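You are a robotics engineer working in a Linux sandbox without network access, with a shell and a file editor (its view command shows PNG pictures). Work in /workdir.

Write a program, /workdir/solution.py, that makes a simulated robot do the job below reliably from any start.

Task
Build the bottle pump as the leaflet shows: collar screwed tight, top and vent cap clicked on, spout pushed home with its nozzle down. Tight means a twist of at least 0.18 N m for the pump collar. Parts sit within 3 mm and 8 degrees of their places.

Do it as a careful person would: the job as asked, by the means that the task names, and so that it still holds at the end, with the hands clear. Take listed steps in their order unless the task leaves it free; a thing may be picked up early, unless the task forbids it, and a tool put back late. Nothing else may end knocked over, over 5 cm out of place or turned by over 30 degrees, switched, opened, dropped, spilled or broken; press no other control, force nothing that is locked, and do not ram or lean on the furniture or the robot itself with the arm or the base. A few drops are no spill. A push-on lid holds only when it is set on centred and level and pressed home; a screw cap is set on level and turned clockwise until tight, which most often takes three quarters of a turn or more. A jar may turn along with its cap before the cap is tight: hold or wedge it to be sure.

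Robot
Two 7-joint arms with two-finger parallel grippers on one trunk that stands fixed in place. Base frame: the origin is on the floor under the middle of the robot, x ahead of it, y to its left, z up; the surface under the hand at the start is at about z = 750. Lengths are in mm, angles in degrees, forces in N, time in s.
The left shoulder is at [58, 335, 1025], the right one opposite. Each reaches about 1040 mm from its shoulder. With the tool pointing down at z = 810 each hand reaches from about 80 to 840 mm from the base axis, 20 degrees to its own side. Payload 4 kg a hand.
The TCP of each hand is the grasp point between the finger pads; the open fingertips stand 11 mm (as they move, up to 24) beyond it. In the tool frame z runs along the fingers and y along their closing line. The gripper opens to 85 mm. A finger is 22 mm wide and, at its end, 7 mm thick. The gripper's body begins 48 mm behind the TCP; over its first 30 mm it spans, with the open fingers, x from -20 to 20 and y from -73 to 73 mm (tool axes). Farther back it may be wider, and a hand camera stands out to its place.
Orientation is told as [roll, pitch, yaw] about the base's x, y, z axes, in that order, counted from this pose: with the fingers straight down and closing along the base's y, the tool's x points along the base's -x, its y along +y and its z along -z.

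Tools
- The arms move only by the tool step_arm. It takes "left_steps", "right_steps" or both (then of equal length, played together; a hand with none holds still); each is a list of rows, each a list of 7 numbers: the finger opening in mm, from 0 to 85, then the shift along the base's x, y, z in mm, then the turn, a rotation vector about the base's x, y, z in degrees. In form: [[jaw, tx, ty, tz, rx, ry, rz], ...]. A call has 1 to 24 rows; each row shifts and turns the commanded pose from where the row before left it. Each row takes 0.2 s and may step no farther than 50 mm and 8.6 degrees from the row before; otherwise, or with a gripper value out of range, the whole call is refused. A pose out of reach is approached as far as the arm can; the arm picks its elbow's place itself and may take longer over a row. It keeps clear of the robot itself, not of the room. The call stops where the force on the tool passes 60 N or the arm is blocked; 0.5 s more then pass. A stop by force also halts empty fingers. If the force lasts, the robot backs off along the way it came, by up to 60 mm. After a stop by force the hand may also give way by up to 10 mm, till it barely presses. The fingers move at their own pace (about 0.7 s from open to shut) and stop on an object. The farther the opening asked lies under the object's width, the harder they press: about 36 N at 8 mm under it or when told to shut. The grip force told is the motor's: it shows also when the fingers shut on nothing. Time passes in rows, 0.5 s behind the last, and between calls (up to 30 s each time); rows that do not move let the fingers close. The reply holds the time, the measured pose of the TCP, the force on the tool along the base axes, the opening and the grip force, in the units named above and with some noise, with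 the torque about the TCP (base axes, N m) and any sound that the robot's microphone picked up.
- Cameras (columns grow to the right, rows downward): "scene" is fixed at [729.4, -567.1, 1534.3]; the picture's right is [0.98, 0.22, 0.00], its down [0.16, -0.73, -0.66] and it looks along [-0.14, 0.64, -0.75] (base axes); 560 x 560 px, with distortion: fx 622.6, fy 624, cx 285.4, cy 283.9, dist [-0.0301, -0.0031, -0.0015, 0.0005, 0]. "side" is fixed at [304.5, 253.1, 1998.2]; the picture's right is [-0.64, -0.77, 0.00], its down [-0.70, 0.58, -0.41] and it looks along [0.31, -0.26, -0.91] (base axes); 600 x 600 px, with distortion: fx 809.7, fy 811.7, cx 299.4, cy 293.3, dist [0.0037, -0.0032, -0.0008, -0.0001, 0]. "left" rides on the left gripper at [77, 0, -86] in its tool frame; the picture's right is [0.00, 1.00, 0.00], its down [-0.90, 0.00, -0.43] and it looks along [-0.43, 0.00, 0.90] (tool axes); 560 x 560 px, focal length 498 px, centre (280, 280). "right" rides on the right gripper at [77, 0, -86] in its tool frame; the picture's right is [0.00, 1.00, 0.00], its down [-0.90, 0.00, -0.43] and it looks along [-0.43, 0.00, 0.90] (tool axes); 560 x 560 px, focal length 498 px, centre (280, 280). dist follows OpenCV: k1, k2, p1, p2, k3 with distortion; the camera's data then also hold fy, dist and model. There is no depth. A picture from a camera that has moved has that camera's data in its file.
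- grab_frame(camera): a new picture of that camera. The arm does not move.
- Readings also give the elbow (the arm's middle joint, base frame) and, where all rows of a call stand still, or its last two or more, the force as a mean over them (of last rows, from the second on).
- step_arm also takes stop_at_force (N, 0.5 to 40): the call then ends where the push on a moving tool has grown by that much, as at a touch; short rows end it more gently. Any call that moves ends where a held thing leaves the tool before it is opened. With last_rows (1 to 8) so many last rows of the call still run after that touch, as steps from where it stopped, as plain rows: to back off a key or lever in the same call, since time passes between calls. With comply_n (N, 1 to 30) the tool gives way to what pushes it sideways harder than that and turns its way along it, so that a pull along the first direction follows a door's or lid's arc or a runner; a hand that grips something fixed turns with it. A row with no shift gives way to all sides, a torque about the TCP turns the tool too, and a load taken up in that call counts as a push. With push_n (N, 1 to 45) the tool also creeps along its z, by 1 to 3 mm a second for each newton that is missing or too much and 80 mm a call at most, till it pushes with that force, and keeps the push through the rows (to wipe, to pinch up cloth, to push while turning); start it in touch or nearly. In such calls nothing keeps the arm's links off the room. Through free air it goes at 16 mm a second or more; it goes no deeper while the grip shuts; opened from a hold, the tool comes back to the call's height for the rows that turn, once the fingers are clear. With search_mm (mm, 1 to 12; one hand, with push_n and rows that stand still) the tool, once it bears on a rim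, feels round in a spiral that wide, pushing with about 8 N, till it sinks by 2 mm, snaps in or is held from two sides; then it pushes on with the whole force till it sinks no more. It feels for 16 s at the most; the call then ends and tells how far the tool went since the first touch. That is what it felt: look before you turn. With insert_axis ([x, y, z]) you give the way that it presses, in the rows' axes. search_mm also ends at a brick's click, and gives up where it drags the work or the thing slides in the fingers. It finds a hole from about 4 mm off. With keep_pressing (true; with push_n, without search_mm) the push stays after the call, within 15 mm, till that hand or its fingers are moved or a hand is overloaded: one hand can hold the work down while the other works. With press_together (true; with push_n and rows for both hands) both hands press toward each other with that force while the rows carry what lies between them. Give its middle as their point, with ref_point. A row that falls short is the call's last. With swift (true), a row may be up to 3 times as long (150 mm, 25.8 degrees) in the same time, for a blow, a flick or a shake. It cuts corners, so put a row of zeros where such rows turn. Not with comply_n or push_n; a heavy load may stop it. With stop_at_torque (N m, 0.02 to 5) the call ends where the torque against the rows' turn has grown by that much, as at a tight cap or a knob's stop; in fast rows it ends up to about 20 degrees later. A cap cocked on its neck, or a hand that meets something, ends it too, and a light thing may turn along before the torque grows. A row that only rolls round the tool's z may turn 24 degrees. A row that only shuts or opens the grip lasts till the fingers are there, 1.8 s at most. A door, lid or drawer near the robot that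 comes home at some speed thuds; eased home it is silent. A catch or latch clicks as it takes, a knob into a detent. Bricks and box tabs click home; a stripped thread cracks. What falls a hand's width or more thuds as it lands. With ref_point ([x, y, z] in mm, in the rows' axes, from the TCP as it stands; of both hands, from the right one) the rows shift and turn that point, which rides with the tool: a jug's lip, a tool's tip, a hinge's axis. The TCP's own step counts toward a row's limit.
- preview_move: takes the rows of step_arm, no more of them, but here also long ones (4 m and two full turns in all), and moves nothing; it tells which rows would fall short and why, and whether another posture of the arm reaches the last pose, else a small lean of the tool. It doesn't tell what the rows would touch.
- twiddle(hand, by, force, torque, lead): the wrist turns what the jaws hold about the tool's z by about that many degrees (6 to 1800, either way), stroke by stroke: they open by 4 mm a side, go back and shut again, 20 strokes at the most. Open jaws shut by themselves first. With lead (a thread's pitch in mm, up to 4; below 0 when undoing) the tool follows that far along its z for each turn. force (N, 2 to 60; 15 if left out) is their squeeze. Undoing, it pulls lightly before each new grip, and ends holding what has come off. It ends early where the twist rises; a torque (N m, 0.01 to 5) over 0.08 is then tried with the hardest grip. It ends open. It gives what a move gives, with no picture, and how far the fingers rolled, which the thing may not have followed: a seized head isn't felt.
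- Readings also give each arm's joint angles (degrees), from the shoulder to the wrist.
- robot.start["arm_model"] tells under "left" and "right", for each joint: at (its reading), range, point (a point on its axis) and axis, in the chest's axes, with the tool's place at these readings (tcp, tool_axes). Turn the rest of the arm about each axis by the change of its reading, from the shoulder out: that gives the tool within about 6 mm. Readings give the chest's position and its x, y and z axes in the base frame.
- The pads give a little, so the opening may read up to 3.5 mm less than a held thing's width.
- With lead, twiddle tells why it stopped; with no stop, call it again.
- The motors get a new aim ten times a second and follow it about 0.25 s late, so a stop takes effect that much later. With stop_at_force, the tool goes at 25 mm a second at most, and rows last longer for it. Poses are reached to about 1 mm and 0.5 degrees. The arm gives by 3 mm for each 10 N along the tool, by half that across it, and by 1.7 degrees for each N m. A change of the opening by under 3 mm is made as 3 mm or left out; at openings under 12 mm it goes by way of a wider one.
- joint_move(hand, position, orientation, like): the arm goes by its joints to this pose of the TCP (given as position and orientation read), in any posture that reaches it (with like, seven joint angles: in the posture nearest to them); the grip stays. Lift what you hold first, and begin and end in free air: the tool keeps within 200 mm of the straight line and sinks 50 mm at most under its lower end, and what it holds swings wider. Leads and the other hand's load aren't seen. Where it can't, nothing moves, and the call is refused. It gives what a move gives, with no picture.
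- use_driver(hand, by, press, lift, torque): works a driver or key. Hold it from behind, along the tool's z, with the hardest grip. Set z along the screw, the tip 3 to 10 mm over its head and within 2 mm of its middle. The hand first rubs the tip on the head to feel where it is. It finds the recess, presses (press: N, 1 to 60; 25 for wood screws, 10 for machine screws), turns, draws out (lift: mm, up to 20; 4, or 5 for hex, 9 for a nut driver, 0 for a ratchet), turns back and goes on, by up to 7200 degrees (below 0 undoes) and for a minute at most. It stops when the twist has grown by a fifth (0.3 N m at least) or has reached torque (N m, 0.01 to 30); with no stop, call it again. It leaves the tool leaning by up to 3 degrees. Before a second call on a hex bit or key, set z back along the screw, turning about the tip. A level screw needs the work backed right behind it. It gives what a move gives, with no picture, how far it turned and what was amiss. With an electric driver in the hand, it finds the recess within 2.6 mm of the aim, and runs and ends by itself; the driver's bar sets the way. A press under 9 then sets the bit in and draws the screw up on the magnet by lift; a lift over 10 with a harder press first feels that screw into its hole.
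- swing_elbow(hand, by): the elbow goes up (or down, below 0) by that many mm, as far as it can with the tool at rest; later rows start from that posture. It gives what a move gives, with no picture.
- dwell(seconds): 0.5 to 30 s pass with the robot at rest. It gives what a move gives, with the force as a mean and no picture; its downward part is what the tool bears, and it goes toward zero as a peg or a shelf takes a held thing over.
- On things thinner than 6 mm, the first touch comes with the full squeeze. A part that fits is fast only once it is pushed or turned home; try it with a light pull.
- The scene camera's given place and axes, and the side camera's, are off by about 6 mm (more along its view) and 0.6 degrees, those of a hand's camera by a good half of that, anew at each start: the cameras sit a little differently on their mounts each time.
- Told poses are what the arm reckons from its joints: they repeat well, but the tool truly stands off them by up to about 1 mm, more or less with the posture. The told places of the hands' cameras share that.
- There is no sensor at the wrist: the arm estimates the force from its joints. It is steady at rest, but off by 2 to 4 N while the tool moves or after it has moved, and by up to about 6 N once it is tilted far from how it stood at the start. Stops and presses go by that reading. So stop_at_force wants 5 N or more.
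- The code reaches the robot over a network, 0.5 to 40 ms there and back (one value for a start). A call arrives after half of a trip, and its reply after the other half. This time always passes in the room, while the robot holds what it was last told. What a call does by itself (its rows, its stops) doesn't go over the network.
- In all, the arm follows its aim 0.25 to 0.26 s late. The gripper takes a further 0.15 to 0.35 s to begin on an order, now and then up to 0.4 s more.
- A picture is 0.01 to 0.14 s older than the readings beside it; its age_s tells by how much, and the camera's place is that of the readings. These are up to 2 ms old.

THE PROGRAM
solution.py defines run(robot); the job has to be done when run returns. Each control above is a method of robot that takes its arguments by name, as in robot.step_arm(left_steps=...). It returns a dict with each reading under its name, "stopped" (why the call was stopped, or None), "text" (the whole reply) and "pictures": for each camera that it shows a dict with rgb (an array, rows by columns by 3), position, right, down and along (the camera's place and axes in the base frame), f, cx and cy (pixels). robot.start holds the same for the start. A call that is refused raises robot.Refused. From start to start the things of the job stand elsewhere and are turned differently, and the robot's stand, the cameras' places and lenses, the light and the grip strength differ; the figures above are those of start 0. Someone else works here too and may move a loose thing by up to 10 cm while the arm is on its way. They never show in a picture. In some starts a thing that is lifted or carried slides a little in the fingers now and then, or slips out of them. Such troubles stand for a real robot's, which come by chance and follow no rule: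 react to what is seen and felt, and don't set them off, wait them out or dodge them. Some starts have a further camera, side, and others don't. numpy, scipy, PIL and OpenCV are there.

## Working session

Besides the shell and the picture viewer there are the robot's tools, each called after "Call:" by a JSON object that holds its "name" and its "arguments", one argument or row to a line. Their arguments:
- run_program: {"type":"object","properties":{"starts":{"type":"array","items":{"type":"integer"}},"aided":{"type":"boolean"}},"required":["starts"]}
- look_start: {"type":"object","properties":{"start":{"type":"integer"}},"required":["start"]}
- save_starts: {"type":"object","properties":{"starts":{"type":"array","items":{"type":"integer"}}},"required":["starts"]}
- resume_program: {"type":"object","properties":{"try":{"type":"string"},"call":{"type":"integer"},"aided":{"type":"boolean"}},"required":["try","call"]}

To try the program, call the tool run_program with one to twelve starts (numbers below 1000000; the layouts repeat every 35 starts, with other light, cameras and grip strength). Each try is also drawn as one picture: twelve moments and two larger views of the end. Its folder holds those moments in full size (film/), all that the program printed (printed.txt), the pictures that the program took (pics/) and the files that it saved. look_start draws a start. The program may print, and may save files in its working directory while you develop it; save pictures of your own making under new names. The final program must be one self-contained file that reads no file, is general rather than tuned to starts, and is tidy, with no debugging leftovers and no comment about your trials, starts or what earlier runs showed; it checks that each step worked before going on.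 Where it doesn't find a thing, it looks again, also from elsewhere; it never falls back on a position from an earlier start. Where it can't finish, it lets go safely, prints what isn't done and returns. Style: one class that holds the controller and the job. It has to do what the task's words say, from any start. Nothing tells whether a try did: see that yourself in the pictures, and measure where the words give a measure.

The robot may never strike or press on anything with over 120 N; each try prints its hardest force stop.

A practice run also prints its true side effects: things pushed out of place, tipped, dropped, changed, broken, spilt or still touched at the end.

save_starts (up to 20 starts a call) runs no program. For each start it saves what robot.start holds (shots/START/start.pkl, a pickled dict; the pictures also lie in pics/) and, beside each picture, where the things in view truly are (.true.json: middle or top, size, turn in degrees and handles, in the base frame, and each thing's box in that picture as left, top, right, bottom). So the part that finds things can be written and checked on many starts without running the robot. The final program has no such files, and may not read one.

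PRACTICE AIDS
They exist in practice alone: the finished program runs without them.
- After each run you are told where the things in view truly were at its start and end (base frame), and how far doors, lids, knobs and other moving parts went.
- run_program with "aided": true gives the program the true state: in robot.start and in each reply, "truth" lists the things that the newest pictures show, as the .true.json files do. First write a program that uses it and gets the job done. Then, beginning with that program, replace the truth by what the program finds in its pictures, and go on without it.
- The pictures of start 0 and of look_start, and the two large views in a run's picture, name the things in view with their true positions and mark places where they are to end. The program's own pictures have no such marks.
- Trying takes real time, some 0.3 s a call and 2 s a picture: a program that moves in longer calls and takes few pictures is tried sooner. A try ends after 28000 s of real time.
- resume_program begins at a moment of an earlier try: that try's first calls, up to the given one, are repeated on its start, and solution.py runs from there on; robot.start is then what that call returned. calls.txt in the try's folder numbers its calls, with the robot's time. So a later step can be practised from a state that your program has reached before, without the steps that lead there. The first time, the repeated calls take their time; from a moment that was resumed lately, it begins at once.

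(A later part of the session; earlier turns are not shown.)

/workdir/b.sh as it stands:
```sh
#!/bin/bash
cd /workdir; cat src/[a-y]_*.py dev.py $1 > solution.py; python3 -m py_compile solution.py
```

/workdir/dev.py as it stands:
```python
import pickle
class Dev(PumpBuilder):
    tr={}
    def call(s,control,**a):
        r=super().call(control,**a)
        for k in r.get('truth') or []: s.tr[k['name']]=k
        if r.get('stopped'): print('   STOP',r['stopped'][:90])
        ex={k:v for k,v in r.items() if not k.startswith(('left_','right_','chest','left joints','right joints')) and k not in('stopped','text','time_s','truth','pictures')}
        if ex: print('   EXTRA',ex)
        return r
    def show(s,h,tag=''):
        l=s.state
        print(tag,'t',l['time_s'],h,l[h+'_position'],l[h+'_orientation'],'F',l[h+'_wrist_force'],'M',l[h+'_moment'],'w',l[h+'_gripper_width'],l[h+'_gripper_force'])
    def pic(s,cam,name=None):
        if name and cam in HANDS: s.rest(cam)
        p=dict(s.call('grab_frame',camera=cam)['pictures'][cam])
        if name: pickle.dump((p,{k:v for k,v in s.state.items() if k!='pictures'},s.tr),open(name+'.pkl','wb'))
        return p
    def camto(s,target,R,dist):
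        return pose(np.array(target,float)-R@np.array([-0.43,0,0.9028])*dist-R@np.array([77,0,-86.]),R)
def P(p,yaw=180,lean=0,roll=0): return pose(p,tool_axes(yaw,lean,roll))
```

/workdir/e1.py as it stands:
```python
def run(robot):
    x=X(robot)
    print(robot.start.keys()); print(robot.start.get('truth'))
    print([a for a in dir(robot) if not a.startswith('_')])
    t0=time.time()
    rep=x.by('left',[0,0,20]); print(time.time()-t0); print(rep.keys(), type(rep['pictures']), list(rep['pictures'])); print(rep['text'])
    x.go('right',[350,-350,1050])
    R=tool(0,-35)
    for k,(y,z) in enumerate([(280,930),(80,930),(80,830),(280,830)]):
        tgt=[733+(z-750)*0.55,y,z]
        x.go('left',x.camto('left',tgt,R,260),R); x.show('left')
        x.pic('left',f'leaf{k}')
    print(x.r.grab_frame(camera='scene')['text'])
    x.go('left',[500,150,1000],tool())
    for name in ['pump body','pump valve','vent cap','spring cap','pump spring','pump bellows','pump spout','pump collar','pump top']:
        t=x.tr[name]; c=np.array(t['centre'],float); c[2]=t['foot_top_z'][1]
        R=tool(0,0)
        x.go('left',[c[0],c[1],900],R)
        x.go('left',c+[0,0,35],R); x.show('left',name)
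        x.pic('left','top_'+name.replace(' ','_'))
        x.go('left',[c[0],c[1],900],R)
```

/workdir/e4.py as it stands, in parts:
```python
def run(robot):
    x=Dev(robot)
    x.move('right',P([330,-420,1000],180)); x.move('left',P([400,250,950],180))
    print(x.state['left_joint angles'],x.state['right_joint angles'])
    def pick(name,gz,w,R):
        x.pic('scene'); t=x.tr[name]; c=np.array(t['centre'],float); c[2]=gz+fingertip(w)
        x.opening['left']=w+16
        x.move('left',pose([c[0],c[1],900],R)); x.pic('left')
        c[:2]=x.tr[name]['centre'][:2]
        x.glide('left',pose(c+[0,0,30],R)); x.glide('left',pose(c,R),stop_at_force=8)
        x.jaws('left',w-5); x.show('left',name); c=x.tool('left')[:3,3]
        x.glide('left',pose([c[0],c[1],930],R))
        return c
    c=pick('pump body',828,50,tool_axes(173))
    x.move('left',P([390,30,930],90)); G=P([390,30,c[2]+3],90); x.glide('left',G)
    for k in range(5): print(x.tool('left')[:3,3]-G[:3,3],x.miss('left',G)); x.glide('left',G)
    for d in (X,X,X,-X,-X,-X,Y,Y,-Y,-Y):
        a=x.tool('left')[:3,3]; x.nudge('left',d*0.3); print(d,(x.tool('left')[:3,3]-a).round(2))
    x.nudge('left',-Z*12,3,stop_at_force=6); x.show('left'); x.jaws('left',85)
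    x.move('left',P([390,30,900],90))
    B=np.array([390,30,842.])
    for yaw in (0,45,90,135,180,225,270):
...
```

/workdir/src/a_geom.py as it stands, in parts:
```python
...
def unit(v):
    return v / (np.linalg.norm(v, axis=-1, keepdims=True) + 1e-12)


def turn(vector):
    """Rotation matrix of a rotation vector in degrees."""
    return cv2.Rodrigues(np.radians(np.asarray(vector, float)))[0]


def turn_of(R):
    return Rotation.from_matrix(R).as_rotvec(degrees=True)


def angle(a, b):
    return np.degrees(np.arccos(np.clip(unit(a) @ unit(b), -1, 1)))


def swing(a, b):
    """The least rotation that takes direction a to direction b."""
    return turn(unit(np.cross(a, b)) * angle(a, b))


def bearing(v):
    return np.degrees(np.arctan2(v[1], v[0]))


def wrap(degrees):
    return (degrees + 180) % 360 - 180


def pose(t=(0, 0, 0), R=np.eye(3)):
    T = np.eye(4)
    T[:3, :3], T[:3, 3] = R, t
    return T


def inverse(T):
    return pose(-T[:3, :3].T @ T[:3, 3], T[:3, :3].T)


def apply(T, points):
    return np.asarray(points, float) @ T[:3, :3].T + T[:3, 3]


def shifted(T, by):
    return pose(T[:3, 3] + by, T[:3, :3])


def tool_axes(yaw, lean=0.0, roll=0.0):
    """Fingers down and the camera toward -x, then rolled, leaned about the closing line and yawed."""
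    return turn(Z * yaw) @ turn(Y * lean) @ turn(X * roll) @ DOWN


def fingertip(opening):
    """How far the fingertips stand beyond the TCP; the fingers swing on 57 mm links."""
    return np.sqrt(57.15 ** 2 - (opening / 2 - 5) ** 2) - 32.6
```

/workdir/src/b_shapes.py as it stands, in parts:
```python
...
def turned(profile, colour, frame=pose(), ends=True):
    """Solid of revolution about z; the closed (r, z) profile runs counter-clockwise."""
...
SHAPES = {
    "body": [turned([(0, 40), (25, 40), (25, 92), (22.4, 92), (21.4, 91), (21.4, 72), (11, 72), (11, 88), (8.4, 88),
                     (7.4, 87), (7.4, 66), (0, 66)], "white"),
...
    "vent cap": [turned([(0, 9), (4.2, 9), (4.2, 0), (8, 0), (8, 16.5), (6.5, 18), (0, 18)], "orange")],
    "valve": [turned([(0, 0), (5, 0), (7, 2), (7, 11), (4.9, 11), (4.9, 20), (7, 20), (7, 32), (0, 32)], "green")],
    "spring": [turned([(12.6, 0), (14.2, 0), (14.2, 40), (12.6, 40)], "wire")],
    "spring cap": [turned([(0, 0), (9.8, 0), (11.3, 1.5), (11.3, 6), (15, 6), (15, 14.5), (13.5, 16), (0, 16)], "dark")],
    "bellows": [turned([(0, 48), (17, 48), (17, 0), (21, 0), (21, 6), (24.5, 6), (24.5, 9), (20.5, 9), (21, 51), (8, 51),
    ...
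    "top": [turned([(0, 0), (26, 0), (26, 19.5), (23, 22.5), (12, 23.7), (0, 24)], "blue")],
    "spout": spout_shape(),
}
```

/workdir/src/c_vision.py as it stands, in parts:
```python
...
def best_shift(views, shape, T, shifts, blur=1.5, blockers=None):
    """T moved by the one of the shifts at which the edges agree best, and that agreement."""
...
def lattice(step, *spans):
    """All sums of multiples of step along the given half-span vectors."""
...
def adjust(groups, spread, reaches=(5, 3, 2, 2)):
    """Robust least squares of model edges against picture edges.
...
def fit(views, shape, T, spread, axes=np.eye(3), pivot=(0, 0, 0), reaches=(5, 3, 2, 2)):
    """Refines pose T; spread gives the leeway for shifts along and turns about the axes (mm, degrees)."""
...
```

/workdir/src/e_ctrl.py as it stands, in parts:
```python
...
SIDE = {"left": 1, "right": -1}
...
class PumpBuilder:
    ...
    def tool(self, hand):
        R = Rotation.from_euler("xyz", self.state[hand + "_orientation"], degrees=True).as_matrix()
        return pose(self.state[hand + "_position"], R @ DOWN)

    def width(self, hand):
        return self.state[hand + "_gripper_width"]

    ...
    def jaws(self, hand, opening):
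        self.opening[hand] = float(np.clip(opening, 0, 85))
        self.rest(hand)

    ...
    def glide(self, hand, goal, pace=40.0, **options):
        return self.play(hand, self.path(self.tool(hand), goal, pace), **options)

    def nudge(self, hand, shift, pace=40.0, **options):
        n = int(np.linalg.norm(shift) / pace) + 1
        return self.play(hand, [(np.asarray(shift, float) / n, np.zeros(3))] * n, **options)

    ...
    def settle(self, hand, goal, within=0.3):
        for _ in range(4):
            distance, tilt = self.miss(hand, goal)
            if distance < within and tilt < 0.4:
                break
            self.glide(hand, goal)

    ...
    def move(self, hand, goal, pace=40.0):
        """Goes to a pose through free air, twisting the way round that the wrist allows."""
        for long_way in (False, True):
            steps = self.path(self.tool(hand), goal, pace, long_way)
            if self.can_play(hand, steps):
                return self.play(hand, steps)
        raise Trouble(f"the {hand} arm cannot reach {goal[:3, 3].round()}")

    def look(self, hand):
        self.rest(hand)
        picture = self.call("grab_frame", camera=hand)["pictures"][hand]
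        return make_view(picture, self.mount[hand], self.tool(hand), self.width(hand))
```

View /workdir/v/a.png

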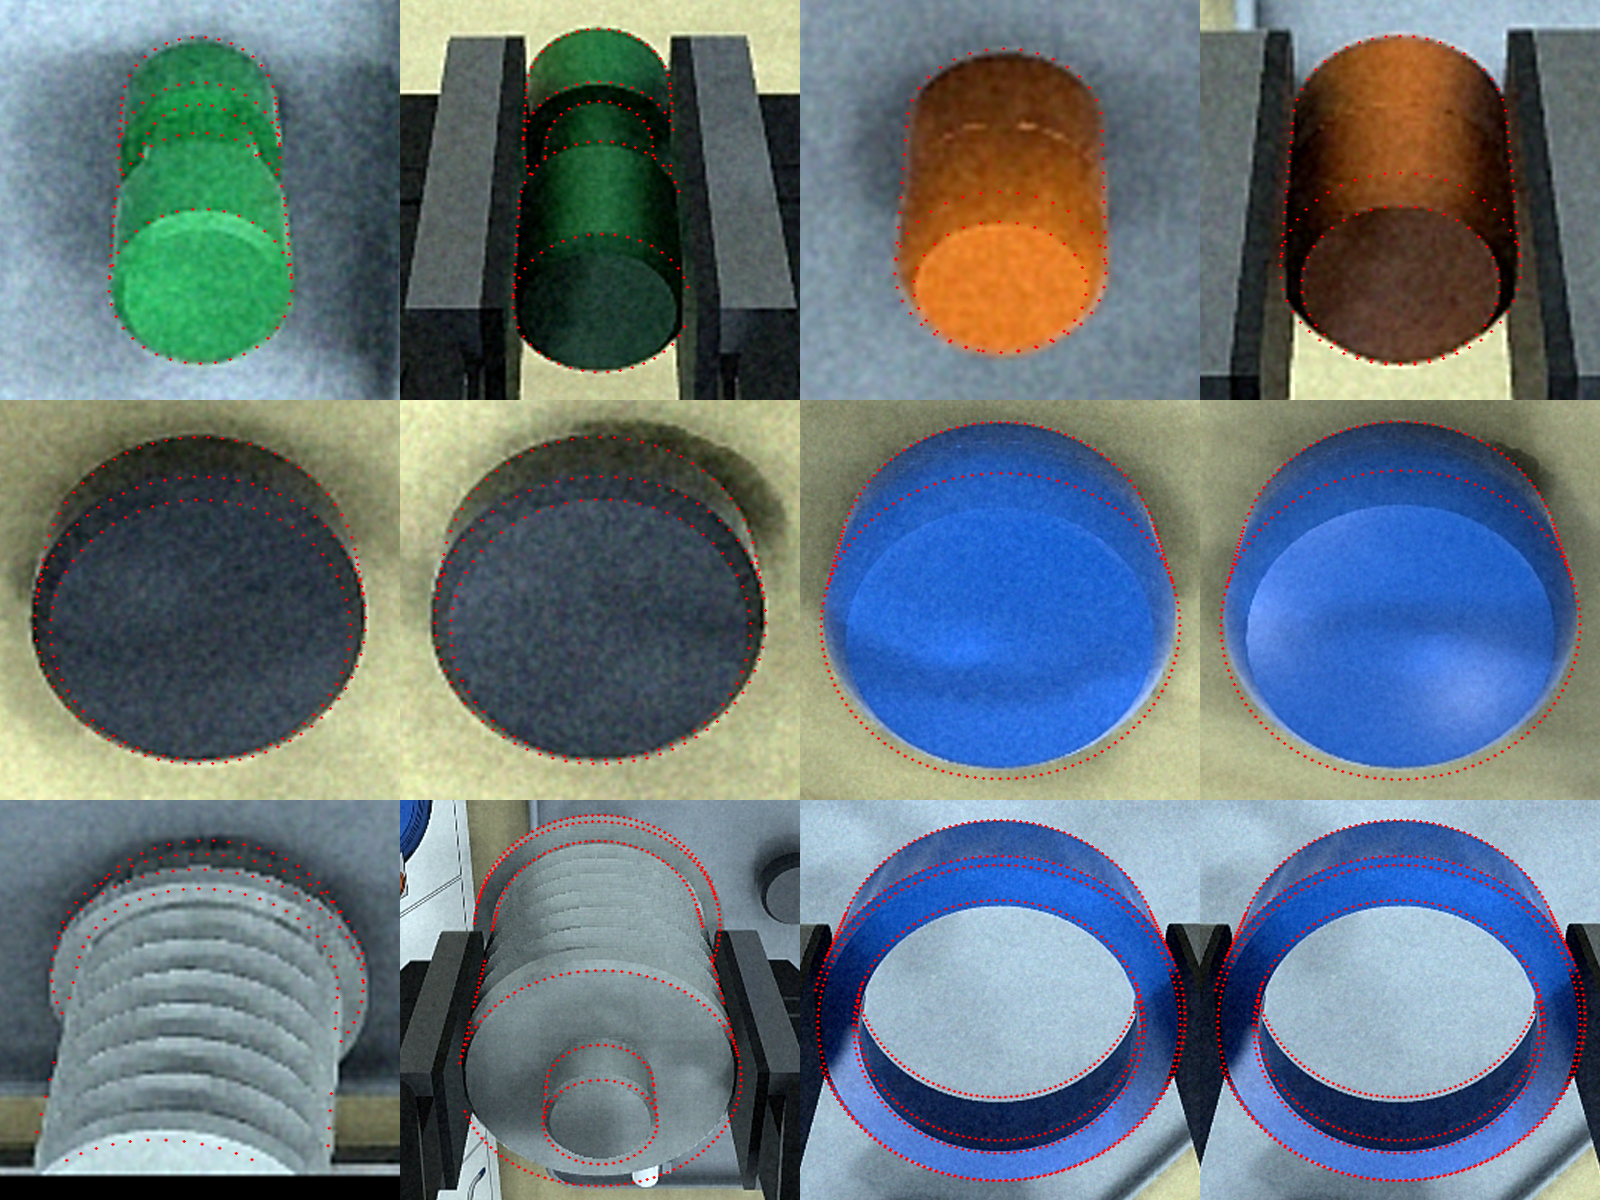

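```bash
cd /workdir; python3 - <<'E'
s=open('src/b_shapes.py').read()
a=s.index('    "vent cap":'); b=s.index('    "spout": spout_shape')
s=s[:a]+'''    "vent cap": [turned([(0, 9), (4.2, 9), (4.2, 0), (8, 0), (8, 15.5), (6.5, 18), (0, 18)], "orange")],
    "valve": [turned([(0, 0), (5, 0), (7, 2), (7, 11.3), (4.9, 11.3), (4.9, 20.5), (7, 20.5), (7, 31), (6, 32), (0, 32)], "green")],
    "spring": [turned([(12.6, 0), (14.2, 0), (14.2, 40), (12.6, 40)], "wire")],
    "spring cap": [turned([(0, 0), (9.8, 0), (11.3, 1.5), (11.3, 6), (15, 6), (15, 14.2), (13.5, 16), (0, 16)], "dark")],
    "bellows": [turned([(0, 48), (17, 48), (17, 0), (21, 0), (21, 6), (24.5, 6), (24.5, 9), (20.5, 9), (21, 48.5),
                        (20, 50.5), (8, 50.5), (8, 56.5), (6.8, 57.7), (0, 57.7)], "white")],
    "collar": [turned([(25.5, 0), (29, 0), (29, 16.6), (27.6, 18), (22.3, 18), (22.3, 15), (25.5, 15)], "blue")],
    "top": [turned([(0, 0), (26, 0), (26, 16), (24.8, 19.5), (22.3, 23), (12, 23.8), (0, 24)], "blue")],
'''+s[b:]
open('src/b_shapes.py','w').write(s)
s=open('dev.py').read().replace("'truth','pictures')}","'truth','pictures','taken') and not k.startswith('stopped in')}")
open('dev.py','w').write(s)
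E
cat >> src/c_vision.py <<'E'
def fit_mount(views, shape, T):
    """Corrects the camera mount of the views, which all show a shape standing still near pose T."""
    told, mount = [view.camera for view in views], pose()
    for reach in (8, 6, 4, 3, 2, 2):
        def place(p, view, k, T=T):
            seen = pose(T[:3, 3] + p[6:9] + p[10 + 3 * k:13 + 3 * k], turn(Z * p[9]) @ T[:3, :3])
            return view.camera @ inverse(pose(p[:3], turn(p[3:6]))) @ inverse(view.camera) @ seen

        groups = [(view, shape, lambda p, view=view, k=k: place(p, view, k), None) for k, view in enumerate(views)]
        p, support = adjust(groups, [3] * 3 + [0.15] * 3 + [3] * 4 + [0.15] * 3 * len(views), (reach,))
        mount = mount @ pose(p[:3], turn(p[3:6]))
        T = pose(T[:3, 3] + p[6:9], turn(Z * p[9]) @ T[:3, :3])
        for view, camera in zip(views, told):
            view.camera = camera @ mount
    return mount, T, support


E
cat > e5.py <<'E'
def other(h): return 'left' if h=='right' else 'right'
class E(Dev):
    table=750.3
    def park(s,h):
        s.opening[h]=85
        t=s.tool(h)
        if t[2,3]<950: s.nudge(h,Z*(950-t[2,3]))
        s.move(h,P([350,SIDE[h]*380,1000],180))
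    def locate(s,h,name,T,span=5,free=None):
        v=s.look(h); S=SHAPES[name]
        T,_=best_shift([v],S,T,lattice(.8,X*span,Y*span))
        T,q=fit([v],S,T,free or [3,3,.3,0,0,4*(name=='body')])
        print('  locate',name,T[:3,3].round(2),round(bearing(T[:3,0]),1),round(q,2)); return T
    def pick(s,h,name,tip,w,yaw=None,lean=0,squeeze=5):
        s.pic('scene'); t=s.tr[{'vent cap':name,'spring cap':name}.get(name,'pump '+name)]
        c=np.array([*t['centre'][:2],t['foot_top_z'][0]+.3]); top=t['foot_top_z'][1]
        if yaw is None: yaw=bearing(c-s.shoulder[h])+180
        R=tool_axes(yaw,lean); s.opening[h]=min(85,w+24)
        s.move(h,pose([c[0],c[1],max(900,top+70)],R)); s.glide(h,pose([c[0],c[1],top+45],R))
        s.pic(h); t=s.tr[t['name']]
        if np.linalg.norm(c[:2]-t['centre'][:2])>3: print('moved'); return s.pick(h,name,tip,w,yaw,lean,squeeze)
        T=pose(c,turn(Z*t['yaw']))
        if name not in('spring',): T=s.locate(h,name,T,5 if name=='body' else 2)
        s.opening[h]=w+12
        G=pose(T[:3,3]+Z*tip-R[:,2]*fingertip(w),R)
        s.glide(h,shifted(G,Z*8)); s.glide(h,G,stop_at_force=8); s.jaws(h,w-squeeze); s.show(h,name)
        held=inverse(s.tool(h))@T
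        s.nudge(h,Z*(s.table+175-s.tool(h)[2,3]))
        return held
    def inhand(s,h,name,held):
        v=s.look(h); S=SHAPES[name]; t=v.tool
        if name=='spring': held[1,3]=0; return held
        T,_=best_shift([v],S,t@held,lattice(.5,t[:3,0]*2,t[:3,1]*2))
        T,q=fit([v],S,T,[2,2,.7,1,1,0],t[:3,:3]); H=inverse(t)@T
        print('  inhand',name,held[:3,3].round(2),H[:3,3].round(2),H[:3,2].round(3),round(q,2)); return H
    def calibrate(s,h):
        B=s.B[:3,3]; az=bearing(B-s.shoulder[h]); vs=[]
        for yaw,lean,d in ((180,25,230),(90,0,150),(270,0,150),(240,-25,170)):
            G=s.camto(B+Z*80,tool_axes(az+yaw,lean),d+20); s.move(h,G); vs.append(s.look(h))
        M,T,q=fit_mount(vs,SHAPES['body'],s.B); s.mount[h]=s.mount[h]@M; s.B=T
        print('mount',h,M[:3,3].round(2),turn_of(M[:3,:3]).round(2),T[:3,3].round(2),q)
    def setbody(s,yaw):
        h='left'; s.pic('scene'); y=s.tr['pump body']['yaw']
        held=s.pick(h,'body',74,50,y+(180 if abs(wrap(y-150))>90 else 0))
        G=pose([400,0,s.table],turn(Z*yaw))@inverse(held)
        s.move(h,shifted(G,Z*60)); s.glide(h,shifted(G,Z*8)); s.nudge(h,-Z*16,3,stop_at_force=6); s.B=s.tool(h)@held; s.jaws(h,85); s.nudge(h,Z*70)
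    def hold(s,end,r,z,w):
        B=s.B; out=B[:3,0]*end
        R=tool_axes(bearing(out),70)
        G=pose(B[:3,3]+out*r+Z*z-R[:,2]*fingertip(w),R)
        s.opening['right']=45
        s.move('right',shifted(G,out*70+Z*130)); print(s.state['right_joint angles'])
        s.glide('right',shifted(G,out*45)); s.glide('right',shifted(G,out*5)); s.glide('right',G,stop_at_force=8); s.jaws('right',0); s.show('right','hold'); print(s.state['right_joint angles'])
    def unhold(s):
        s.jaws('right',45); s.nudge('right',-s.tool('right')[:3,2]*60); s.park('right')
    def put(s,h,name,held,seat,clear,over,force,yaw=None):
        B=s.B; t=s.tool(h); lean=angle(t[:3,2],-Z)
        if yaw is None: yaw=bearing(B[:3,3]-s.shoulder[h])+180
        def goal(B,dz):
            R=tool_axes(yaw,lean); R=swing(R@held[:3,2],Z)@R
            return pose(apply(B,seat)+Z*dz-R@held[:3,3],R)
        G=goal(B,clear+25); s.move(h,shifted(G,-G[:3,0]*-0+Z*20+np.array([0,SIDE[h]*60,0])))
        held=s.inhand(h,name,held)
        s.glide(h,shifted(goal(B,clear+20),unit(G[:3,0]*[1,1,0])*-35)); s.B=B=s.locate(h,'body',B,3)
        s.glide(h,goal(B,clear+10)); s.settle(h,goal(B,clear+2),.45); s.show(h,'hover'); print('   err',(s.tool(h)[:3,3]-goal(B,clear+2)[:3,3]).round(2))
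        s.pic(h,'hover_'+name.replace(' ','_'))
        st=s.nudge(h,-Z*(clear+2+over),2,stop_at_force=force); s.show(h,'down')
        print('   part at',apply(inverse(B),(s.tool(h)@held)[:3,3]).round(2)); return held
    def release(s,h,name):
        s.jaws(h,s.width(h)+10); s.nudge(h,Z*45); s.opening[h]=70; s.pic(h,'after_'+name.replace(' ','_'))
        s.pic('right','side_'+name.replace(' ','_'))
        t=s.tr[{'vent cap':name,'spring cap':name}.get(name,'pump '+name)]; print('   truth',t,s.tr['pump body'])
def run(robot):
    s=E(robot)
    s.park('right'); s.park('left')
    s.setbody(-95); s.calibrate('left'); s.park('left'); s.calibrate('right'); s.park('right')
    held=s.pick('left','vent cap',3,16,squeeze=8)
    s.hold(1,33,55,19)
    s.put('left','vent cap',held,PEG,7,8,8,yaw=265)
    for f in (8,8,8):
        s.nudge('left',-Z*4,1,stop_at_force=f); s.show('left',f'push{f}')
    s.release('left','vent cap'); s.unhold()
    s.setbody(85)
    s.move('right',s.camto(s.B[:3,3]+Z*100,tool_axes(70,-55),260))
    for name,tip,w,z,clear in (('valve',22,14,72,16),('spring',26,28.4,72,34),('spring cap',7,30,106,6),('bellows',25,42,86,40)):
        held=s.pick('left',name,tip,w,yaw={'spring':90,'bellows':90}.get(name))
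        s.put('left',name,held,[0,0,z],clear,8,6); s.release('left',name)
    pickle.dump((s.B,s.mount),open('state.pkl','wb'))
E
./b.sh e5.py
```

```text
(no output)
```

Call:
{"name": "run_program", "arguments": {
  "starts": [1],
  "aided": true
}}

```text
start 1: the program crashed; ended at 143 s after 129 calls; force stops 2, the hardest at 80 N; side effects: none; picture: runs/009_start1/film.png
truly, at the start (base frame, mm): pump body middle [512.0, 103.0, 801.0], turned 173.0 degrees; pump valve middle [531.0, 298.0, 771.0], turned 5.0 degrees; pump spring middle [675.0, 125.0, 775.0], turned 82.0 degrees; spring cap middle [573.0, 222.0, 763.0], turned -107.0 degrees; pump bellows middle [680.0, 61.0, 784.0], turned -152.0 degrees; pump spout middle [658.0, 220.0, 781.0], turned -90.0 degrees; vent cap middle [584.0, 293.0, 764.0], turned -133.0 degrees; pump collar middle [636.0, -99.0, 764.0], turned 97.0 degrees; pump top middle [560.0, -53.0, 767.0], turned 99.0 degrees; pump kit tray middle [588.0, 60.0, 773.0], turned -90.0 degrees; pump leaflet middle [830.0, 182.0, 883.0], turned -90.0 degrees
truly, at the end (base frame, mm): pump body middle [400.0, -2.0, 796.0], turned 85.0 degrees; pump valve middle [531.0, 298.0, 771.0], turned 5.0 degrees; pump spring middle [675.0, 125.0, 775.0], turned 82.0 degrees; spring cap middle [573.0, 222.0, 763.0], turned -107.0 degrees; pump bellows middle [680.0, 61.0, 784.0], turned -152.0 degrees; pump spout middle [658.0, 220.0, 781.0], turned -90.0 degrees; vent cap middle [397.0, -15.0, 845.0], turned 157.0 degrees; pump collar middle [636.0, -99.0, 764.0], turned 97.0 degrees; pump top middle [560.0, -53.0, 767.0], turned 99.0 degrees; pump kit tray middle [588.0, 60.0, 773.0], turned -90.0 degrees
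[-0.3, -1.6, 3.9] M [0.4, 0.15, -0.13] w 15.6 29.9
   STOP stopped in row 5 (left hand): the force on the tool changed by as much as was asked; the c
   EXTRA {'stops so far': '2, the hardest at 80 N'}
push8 t 109.4 left [408.6, 36.6, 867.7] [0.2, -1.6, -94.8] F [-0.1, -1.9, 3.2] M [0.39, 0.12, -0.1] w 15.6 29.9
   EXTRA {'stops so far': '2, the hardest at 80 N'}
   EXTRA {'stops so far': '2, the hardest at 80 N'}
   EXTRA {'stops so far': '2, the hardest at 80 N'}
   EXTRA {'stops so far': '2, the hardest at 80 N'}
   truth {'name': 'vent cap', 'centre': [409.0, 38.0, 847.0], 'size': [16.0, 16.0, 18.0], 'yaw': -35.0, 'tilt': 40, 'foot_top_z': [833.0, 861.0]} {'name': 'pump body', 'centre': [404.0, 15.0, 802.0], 'size': [103.0, 72.0, 92.0], 'yaw': -95.0, 'tilt': 13, 'foot_top_z': [745.0, 859.0]}
   EXTRA {'stops so far': '2, the hardest at 80 N'}
   EXTRA {'stops so far': '2, the hardest at 80 N'}
   EXTRA {'stops so far': '2, the hardest at 80 N'}
   EXTRA {'stops so far': '2, the hardest at 80 N'}
   EXTRA {'stops so far': '2, the hardest at 80 N'}
   EXTRA {'stops so far': '2, the hardest at 80 N'}
   EXTRA {'stops so far': '2, the hardest at 80 N'}
  locate body [404.16   8.95 750.26] -94.0 0.69
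   EXTRA {'stops so far': '2, the hardest at 80 N'}
   EXTRA {'stops so far': '2, the hardest at 80 N'}
   EXTRA {'stops so far': '2, the hardest at 80 N'}
body t 132.0 left [404.1, 8.4, 845.4] [-0.1, 0.0, 86.0] F [0.2, -1.0, -0.1] M [0.12, -0.05, 0.04] w 50.0 20.6
   EXTRA {'stops so far': '2, the hardest at 80 N'}
   EXTRA {'stops so far': '2, the hardest at 80 N'}
   EXTRA {'stops so far': '2, the hardest at 80 N'}
   STOP stopped in row 6 (left hand): the force on the tool changed by as much as was asked; the c
   EXTRA {'stops so far': '2, the hardest at 80 N'}
   EXTRA {'stops so far': '2, the hardest at 80 N'}
   EXTRA {'stops so far': '2, the hardest at 80 N'}
Traceback (most recent call last):
  File "solution.py", line 570, in run
    s.move('right',s.camto(s.B[:3,3]+Z*100,tool_axes(70,-55),260))
    ~~~~~~^^^^^^^^^^^^^^^^^^^^^^^^^^^^^^^^^^^^^^^^^^^^^^^^^^^^^^^^
  File "solution.py", line 458, in move
    raise Trouble(f"the {hand} arm cannot reach {goal[:3, 3].round()}")
<run_path>.Trouble: the right arm cannot reach [ 352. -134.  907.]
```

```bash
cd /workdir; ls; wc -l src/*.py dev.py e5.py; cat src/a_geom.py src/b_shapes.py
```

```text
M1.pkl
__pycache__
all.txt
b.sh
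dev.py
e1.py
e2.py
e3.py
e4.py
e5.py
pics
runs
shots
solution.py
src
start0
t1.py
t2.py
t3.py
util.py
v
vv.py
xlib.py
   72 src/a_geom.py
  115 src/b_shapes.py
  165 src/c_vision.py
  113 src/e_ctrl.py
   21 dev.py
   88 e5.py
  574 total
"""Builds the bottle pump with two arms, guided by the cameras on the hands."""
from functools import lru_cache
from types import SimpleNamespace as Record

import cv2
import numpy as np
from scipy.spatial.transform import Rotation

X, Y, Z = np.eye(3)
DOWN = np.diag([-1.0, 1.0, -1.0])


# ------------------------------------------------------------------ geometry

def unit(v):
    return v / (np.linalg.norm(v, axis=-1, keepdims=True) + 1e-12)


def turn(vector):
    """Rotation matrix of a rotation vector in degrees."""
    return cv2.Rodrigues(np.radians(np.asarray(vector, float)))[0]


def turn_of(R):
    return Rotation.from_matrix(R).as_rotvec(degrees=True)


def angle(a, b):
    return np.degrees(np.arccos(np.clip(unit(a) @ unit(b), -1, 1)))


def swing(a, b):
    """The least rotation that takes direction a to direction b."""
    return turn(unit(np.cross(a, b)) * angle(a, b))


def bearing(v):
    return np.degrees(np.arctan2(v[1], v[0]))


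def wrap(degrees):
    return (degrees + 180) % 360 - 180


def pose(t=(0, 0, 0), R=np.eye(3)):
    T = np.eye(4)
    T[:3, :3], T[:3, 3] = R, t
    return T


def inverse(T):
    return pose(-T[:3, :3].T @ T[:3, 3], T[:3, :3].T)


def apply(T, points):
    return np.asarray(points, float) @ T[:3, :3].T + T[:3, 3]


def shifted(T, by):
    return pose(T[:3, 3] + by, T[:3, :3])


def tool_axes(yaw, lean=0.0, roll=0.0):
    """Fingers down and the camera toward -x, then rolled, leaned about the closing line and yawed."""
    return turn(Z * yaw) @ turn(Y * lean) @ turn(X * roll) @ DOWN


def fingertip(opening):
    """How far the fingertips stand beyond the TCP; the fingers swing on 57 mm links."""
    return np.sqrt(57.15 ** 2 - (opening / 2 - 5) ** 2) - 32.6


# -------------------------------------------------------------------- shapes
# A shape is a list of solids (turned profiles and boxes), each with its own frame and colour.

CELL = 0.2


def turned(profile, colour, frame=pose(), ends=True):
    """Solid of revolution about z; the closed (r, z) profile runs counter-clockwise."""
    p = np.array(profile, float)
    low = np.array([0, p[:, 1].min() - 1])
    size = ((p.max(0) + 1 - low) / CELL).astype(int) + 2
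    grid = np.zeros(size[::-1], np.uint8)
    cv2.fillPoly(grid, [np.round((p - low) / CELL * 16).astype(np.int32)], 1, shift=4)
    grid = cv2.erode(grid, np.ones((3, 3), np.uint8)).astype(bool)
    return Record(profile=p, low=low, grid=grid, colour=colour, frame=frame, ends=ends)


def rod(radius, z0, z1, colour, frame=pose(), ends=True):
    return turned([(0, z0), (radius, z0), (radius, z1), (0, z1)], colour, frame, ends)


def box(low, high, colour):
    return Record(profile=None, low=np.minimum(low, high), high=np.maximum(low, high), colour=colour, frame=pose())


def contains(solid, points):
    q = apply(inverse(solid.frame), points)
    if solid.profile is None:
        return np.all((q > solid.low + CELL) & (q < solid.high - CELL), axis=-1)
    rows, cols = solid.grid.shape
    i = np.clip((q[..., 2] - solid.low[1]) / CELL + 0.5, 0, rows - 1).astype(int)
    j = np.minimum(np.hypot(q[..., 0], q[..., 1]) / CELL + 0.5, cols - 1).astype(int)
    return solid.grid[i, j]


def solid_edges(solid, eye, gap):
    """Points and tangents on the outlines and sharp creases that a solid shows to the eye."""
    points, tangents = [np.zeros((0, 3))], [np.zeros((0, 3))]

    def line(a, b):
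        n = int(np.linalg.norm(b - a) / gap)
        points.append(a + np.outer((np.arange(n) + 0.5) / max(n, 1), b - a))
        tangents.append(np.tile(unit(b - a), (n, 1)))

    eye = apply(inverse(solid.frame), eye)
    if solid.profile is None:
        for k in range(3):
            for first in (solid.low, solid.high):
                for second in (solid.low, solid.high):
                    a = np.roll([solid.low[k], first[(k + 1) % 3], second[(k + 2) % 3]], k).astype(float)
                    line(a, a + np.eye(3)[k] * (solid.high - solid.low)[k])
    else:
        p = solid.profile
        run = unit(np.roll(p, -1, 0) - p)
        normal = np.c_[run[:, 1], -run[:, 0]]
        rho, phi = np.hypot(eye[0], eye[1]) + 1e-9, np.arctan2(eye[1], eye[0])
        for k, (r, z) in enumerate(p):
            if r == 0:
                continue
            if solid.ends:
                th = np.linspace(0, 2 * np.pi, int(2 * np.pi * r / gap) + 6, endpoint=False)
                before, after = (n[0] * (rho * np.cos(th - phi) - r) + n[1] * (eye[2] - z) > 0
                                 for n in (normal[k - 1], normal[k]))
                th = th[(before != after) | (before & after & (run[k - 1] @ run[k] < 0.72))]
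                points.append(np.c_[r * np.cos(th), r * np.sin(th), np.full(len(th), z)])
                tangents.append(np.c_[-np.sin(th), np.cos(th), np.zeros(len(th))])
            if normal[k, 0] > 0.1:
                c = (r - normal[k, 1] * (eye[2] - z) / normal[k, 0]) / rho
                if abs(c) < 1:
                    for th in (phi + np.arccos(c), phi - np.arccos(c)):
                        line(*(np.array([a * np.cos(th), a * np.sin(th), b]) for a, b in (p[k], p[(k + 1) % len(p)])))
    return apply(solid.frame, np.vstack(points)), np.vstack(tangents) @ solid.frame[:3, :3].T


@lru_cache(None)
def finger_shape(opening):
    """The two pads first, then boxes round the fingers and knuckles behind them."""
    a, tip = opening / 2, fingertip(opening)
    return [box((-w, s * (a + y0), tip - z0), (w, s * (a + y1), tip - z1), "dark")
            for w, y0, y1, z0, z1 in ((11, 0, 7.5, 37.5, 0), (8, 7, 15, 40, 5), (14, 2, 24, 48, 35), (20, 2, 45, 75, 42))
            for s in (-1, 1)]


def spout_shape():
    """The plug's end is the origin; the tube runs along x and the nozzle points along -z."""
    along_x = pose(R=turn(Y * 90))
    bend = [np.array([91 + 11.5 * np.sin(a), 0, 11.5 * (np.cos(a) - 1)]) for a in np.radians([0, 30, 60, 90])]
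    return ([rod(5.9, 0, 91, "white", along_x), rod(9, 25, 31, "blue", along_x),
             turned([(0, -34), (5.5, -34), (7.5, -29), (7.5, -19.5), (0, -19.5)], "blue", pose((102.5, 0, 0))),
             rod(5.9, -20, -11.5, "white", pose((102.5, 0, 0)), False)]
            + [rod(5.9, -1, np.linalg.norm(b - a) + 1, "white", pose(a, swing(Z, b - a)), False)
               for a, b in zip(bend, bend[1:])])


OUTLET = pose((50.1, 0, 58))
PEG = np.array([-44.0, 0.0, 58.0])
SHAPES = {
    "body": [turned([(0, 40), (25, 40), (25, 92), (22.4, 92), (21.4, 91), (21.4, 72), (11, 72), (11, 88), (8.4, 88),
                     (7.4, 87), (7.4, 66), (0, 66)], "white"),
             turned([(0, 0), (35.9, 0), (33, 30), (25, 40), (0, 40)], "blue"),
             turned([(6.4, -27), (9.4, -27), (9.4, 0), (8.2, 0), (6.4, -1.8)], "white", OUTLET @ pose(R=turn(Y * 90))),
             box((-52.4, -8.6, 46.6), (-22, 8.6, 57.6), "white"),
             rod(4, 0, 7, "white", pose(PEG))],
    "vent cap": [turned([(0, 9), (4.2, 9), (4.2, 0), (8, 0), (8, 15.5), (6.5, 18), (0, 18)], "orange")],
    "valve": [turned([(0, 0), (5, 0), (7, 2), (7, 11.3), (4.9, 11.3), (4.9, 20.5), (7, 20.5), (7, 31), (6, 32), (0, 32)], "green")],
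    "spring": [turned([(12.6, 0), (14.2, 0), (14.2, 40), (12.6, 40)], "wire")],
    "spring cap": [turned([(0, 0), (9.8, 0), (11.3, 1.5), (11.3, 6), (15, 6), (15, 14.2), (13.5, 16), (0, 16)], "dark")],
    "bellows": [turned([(0, 48), (17, 48), (17, 0), (21, 0), (21, 6), (24.5, 6), (24.5, 9), (20.5, 9), (21, 48.5),
                        (20, 50.5), (8, 50.5), (8, 56.5), (6.8, 57.7), (0, 57.7)], "white")],
    "collar": [turned([(25.5, 0), (29, 0), (29, 16.6), (27.6, 18), (22.3, 18), (22.3, 15), (25.5, 15)], "blue")],
    "top": [turned([(0, 0), (26, 0), (26, 16), (24.8, 19.5), (22.3, 23), (12, 23.8), (0, 24)], "blue")],
    "spout": spout_shape(),
}
```

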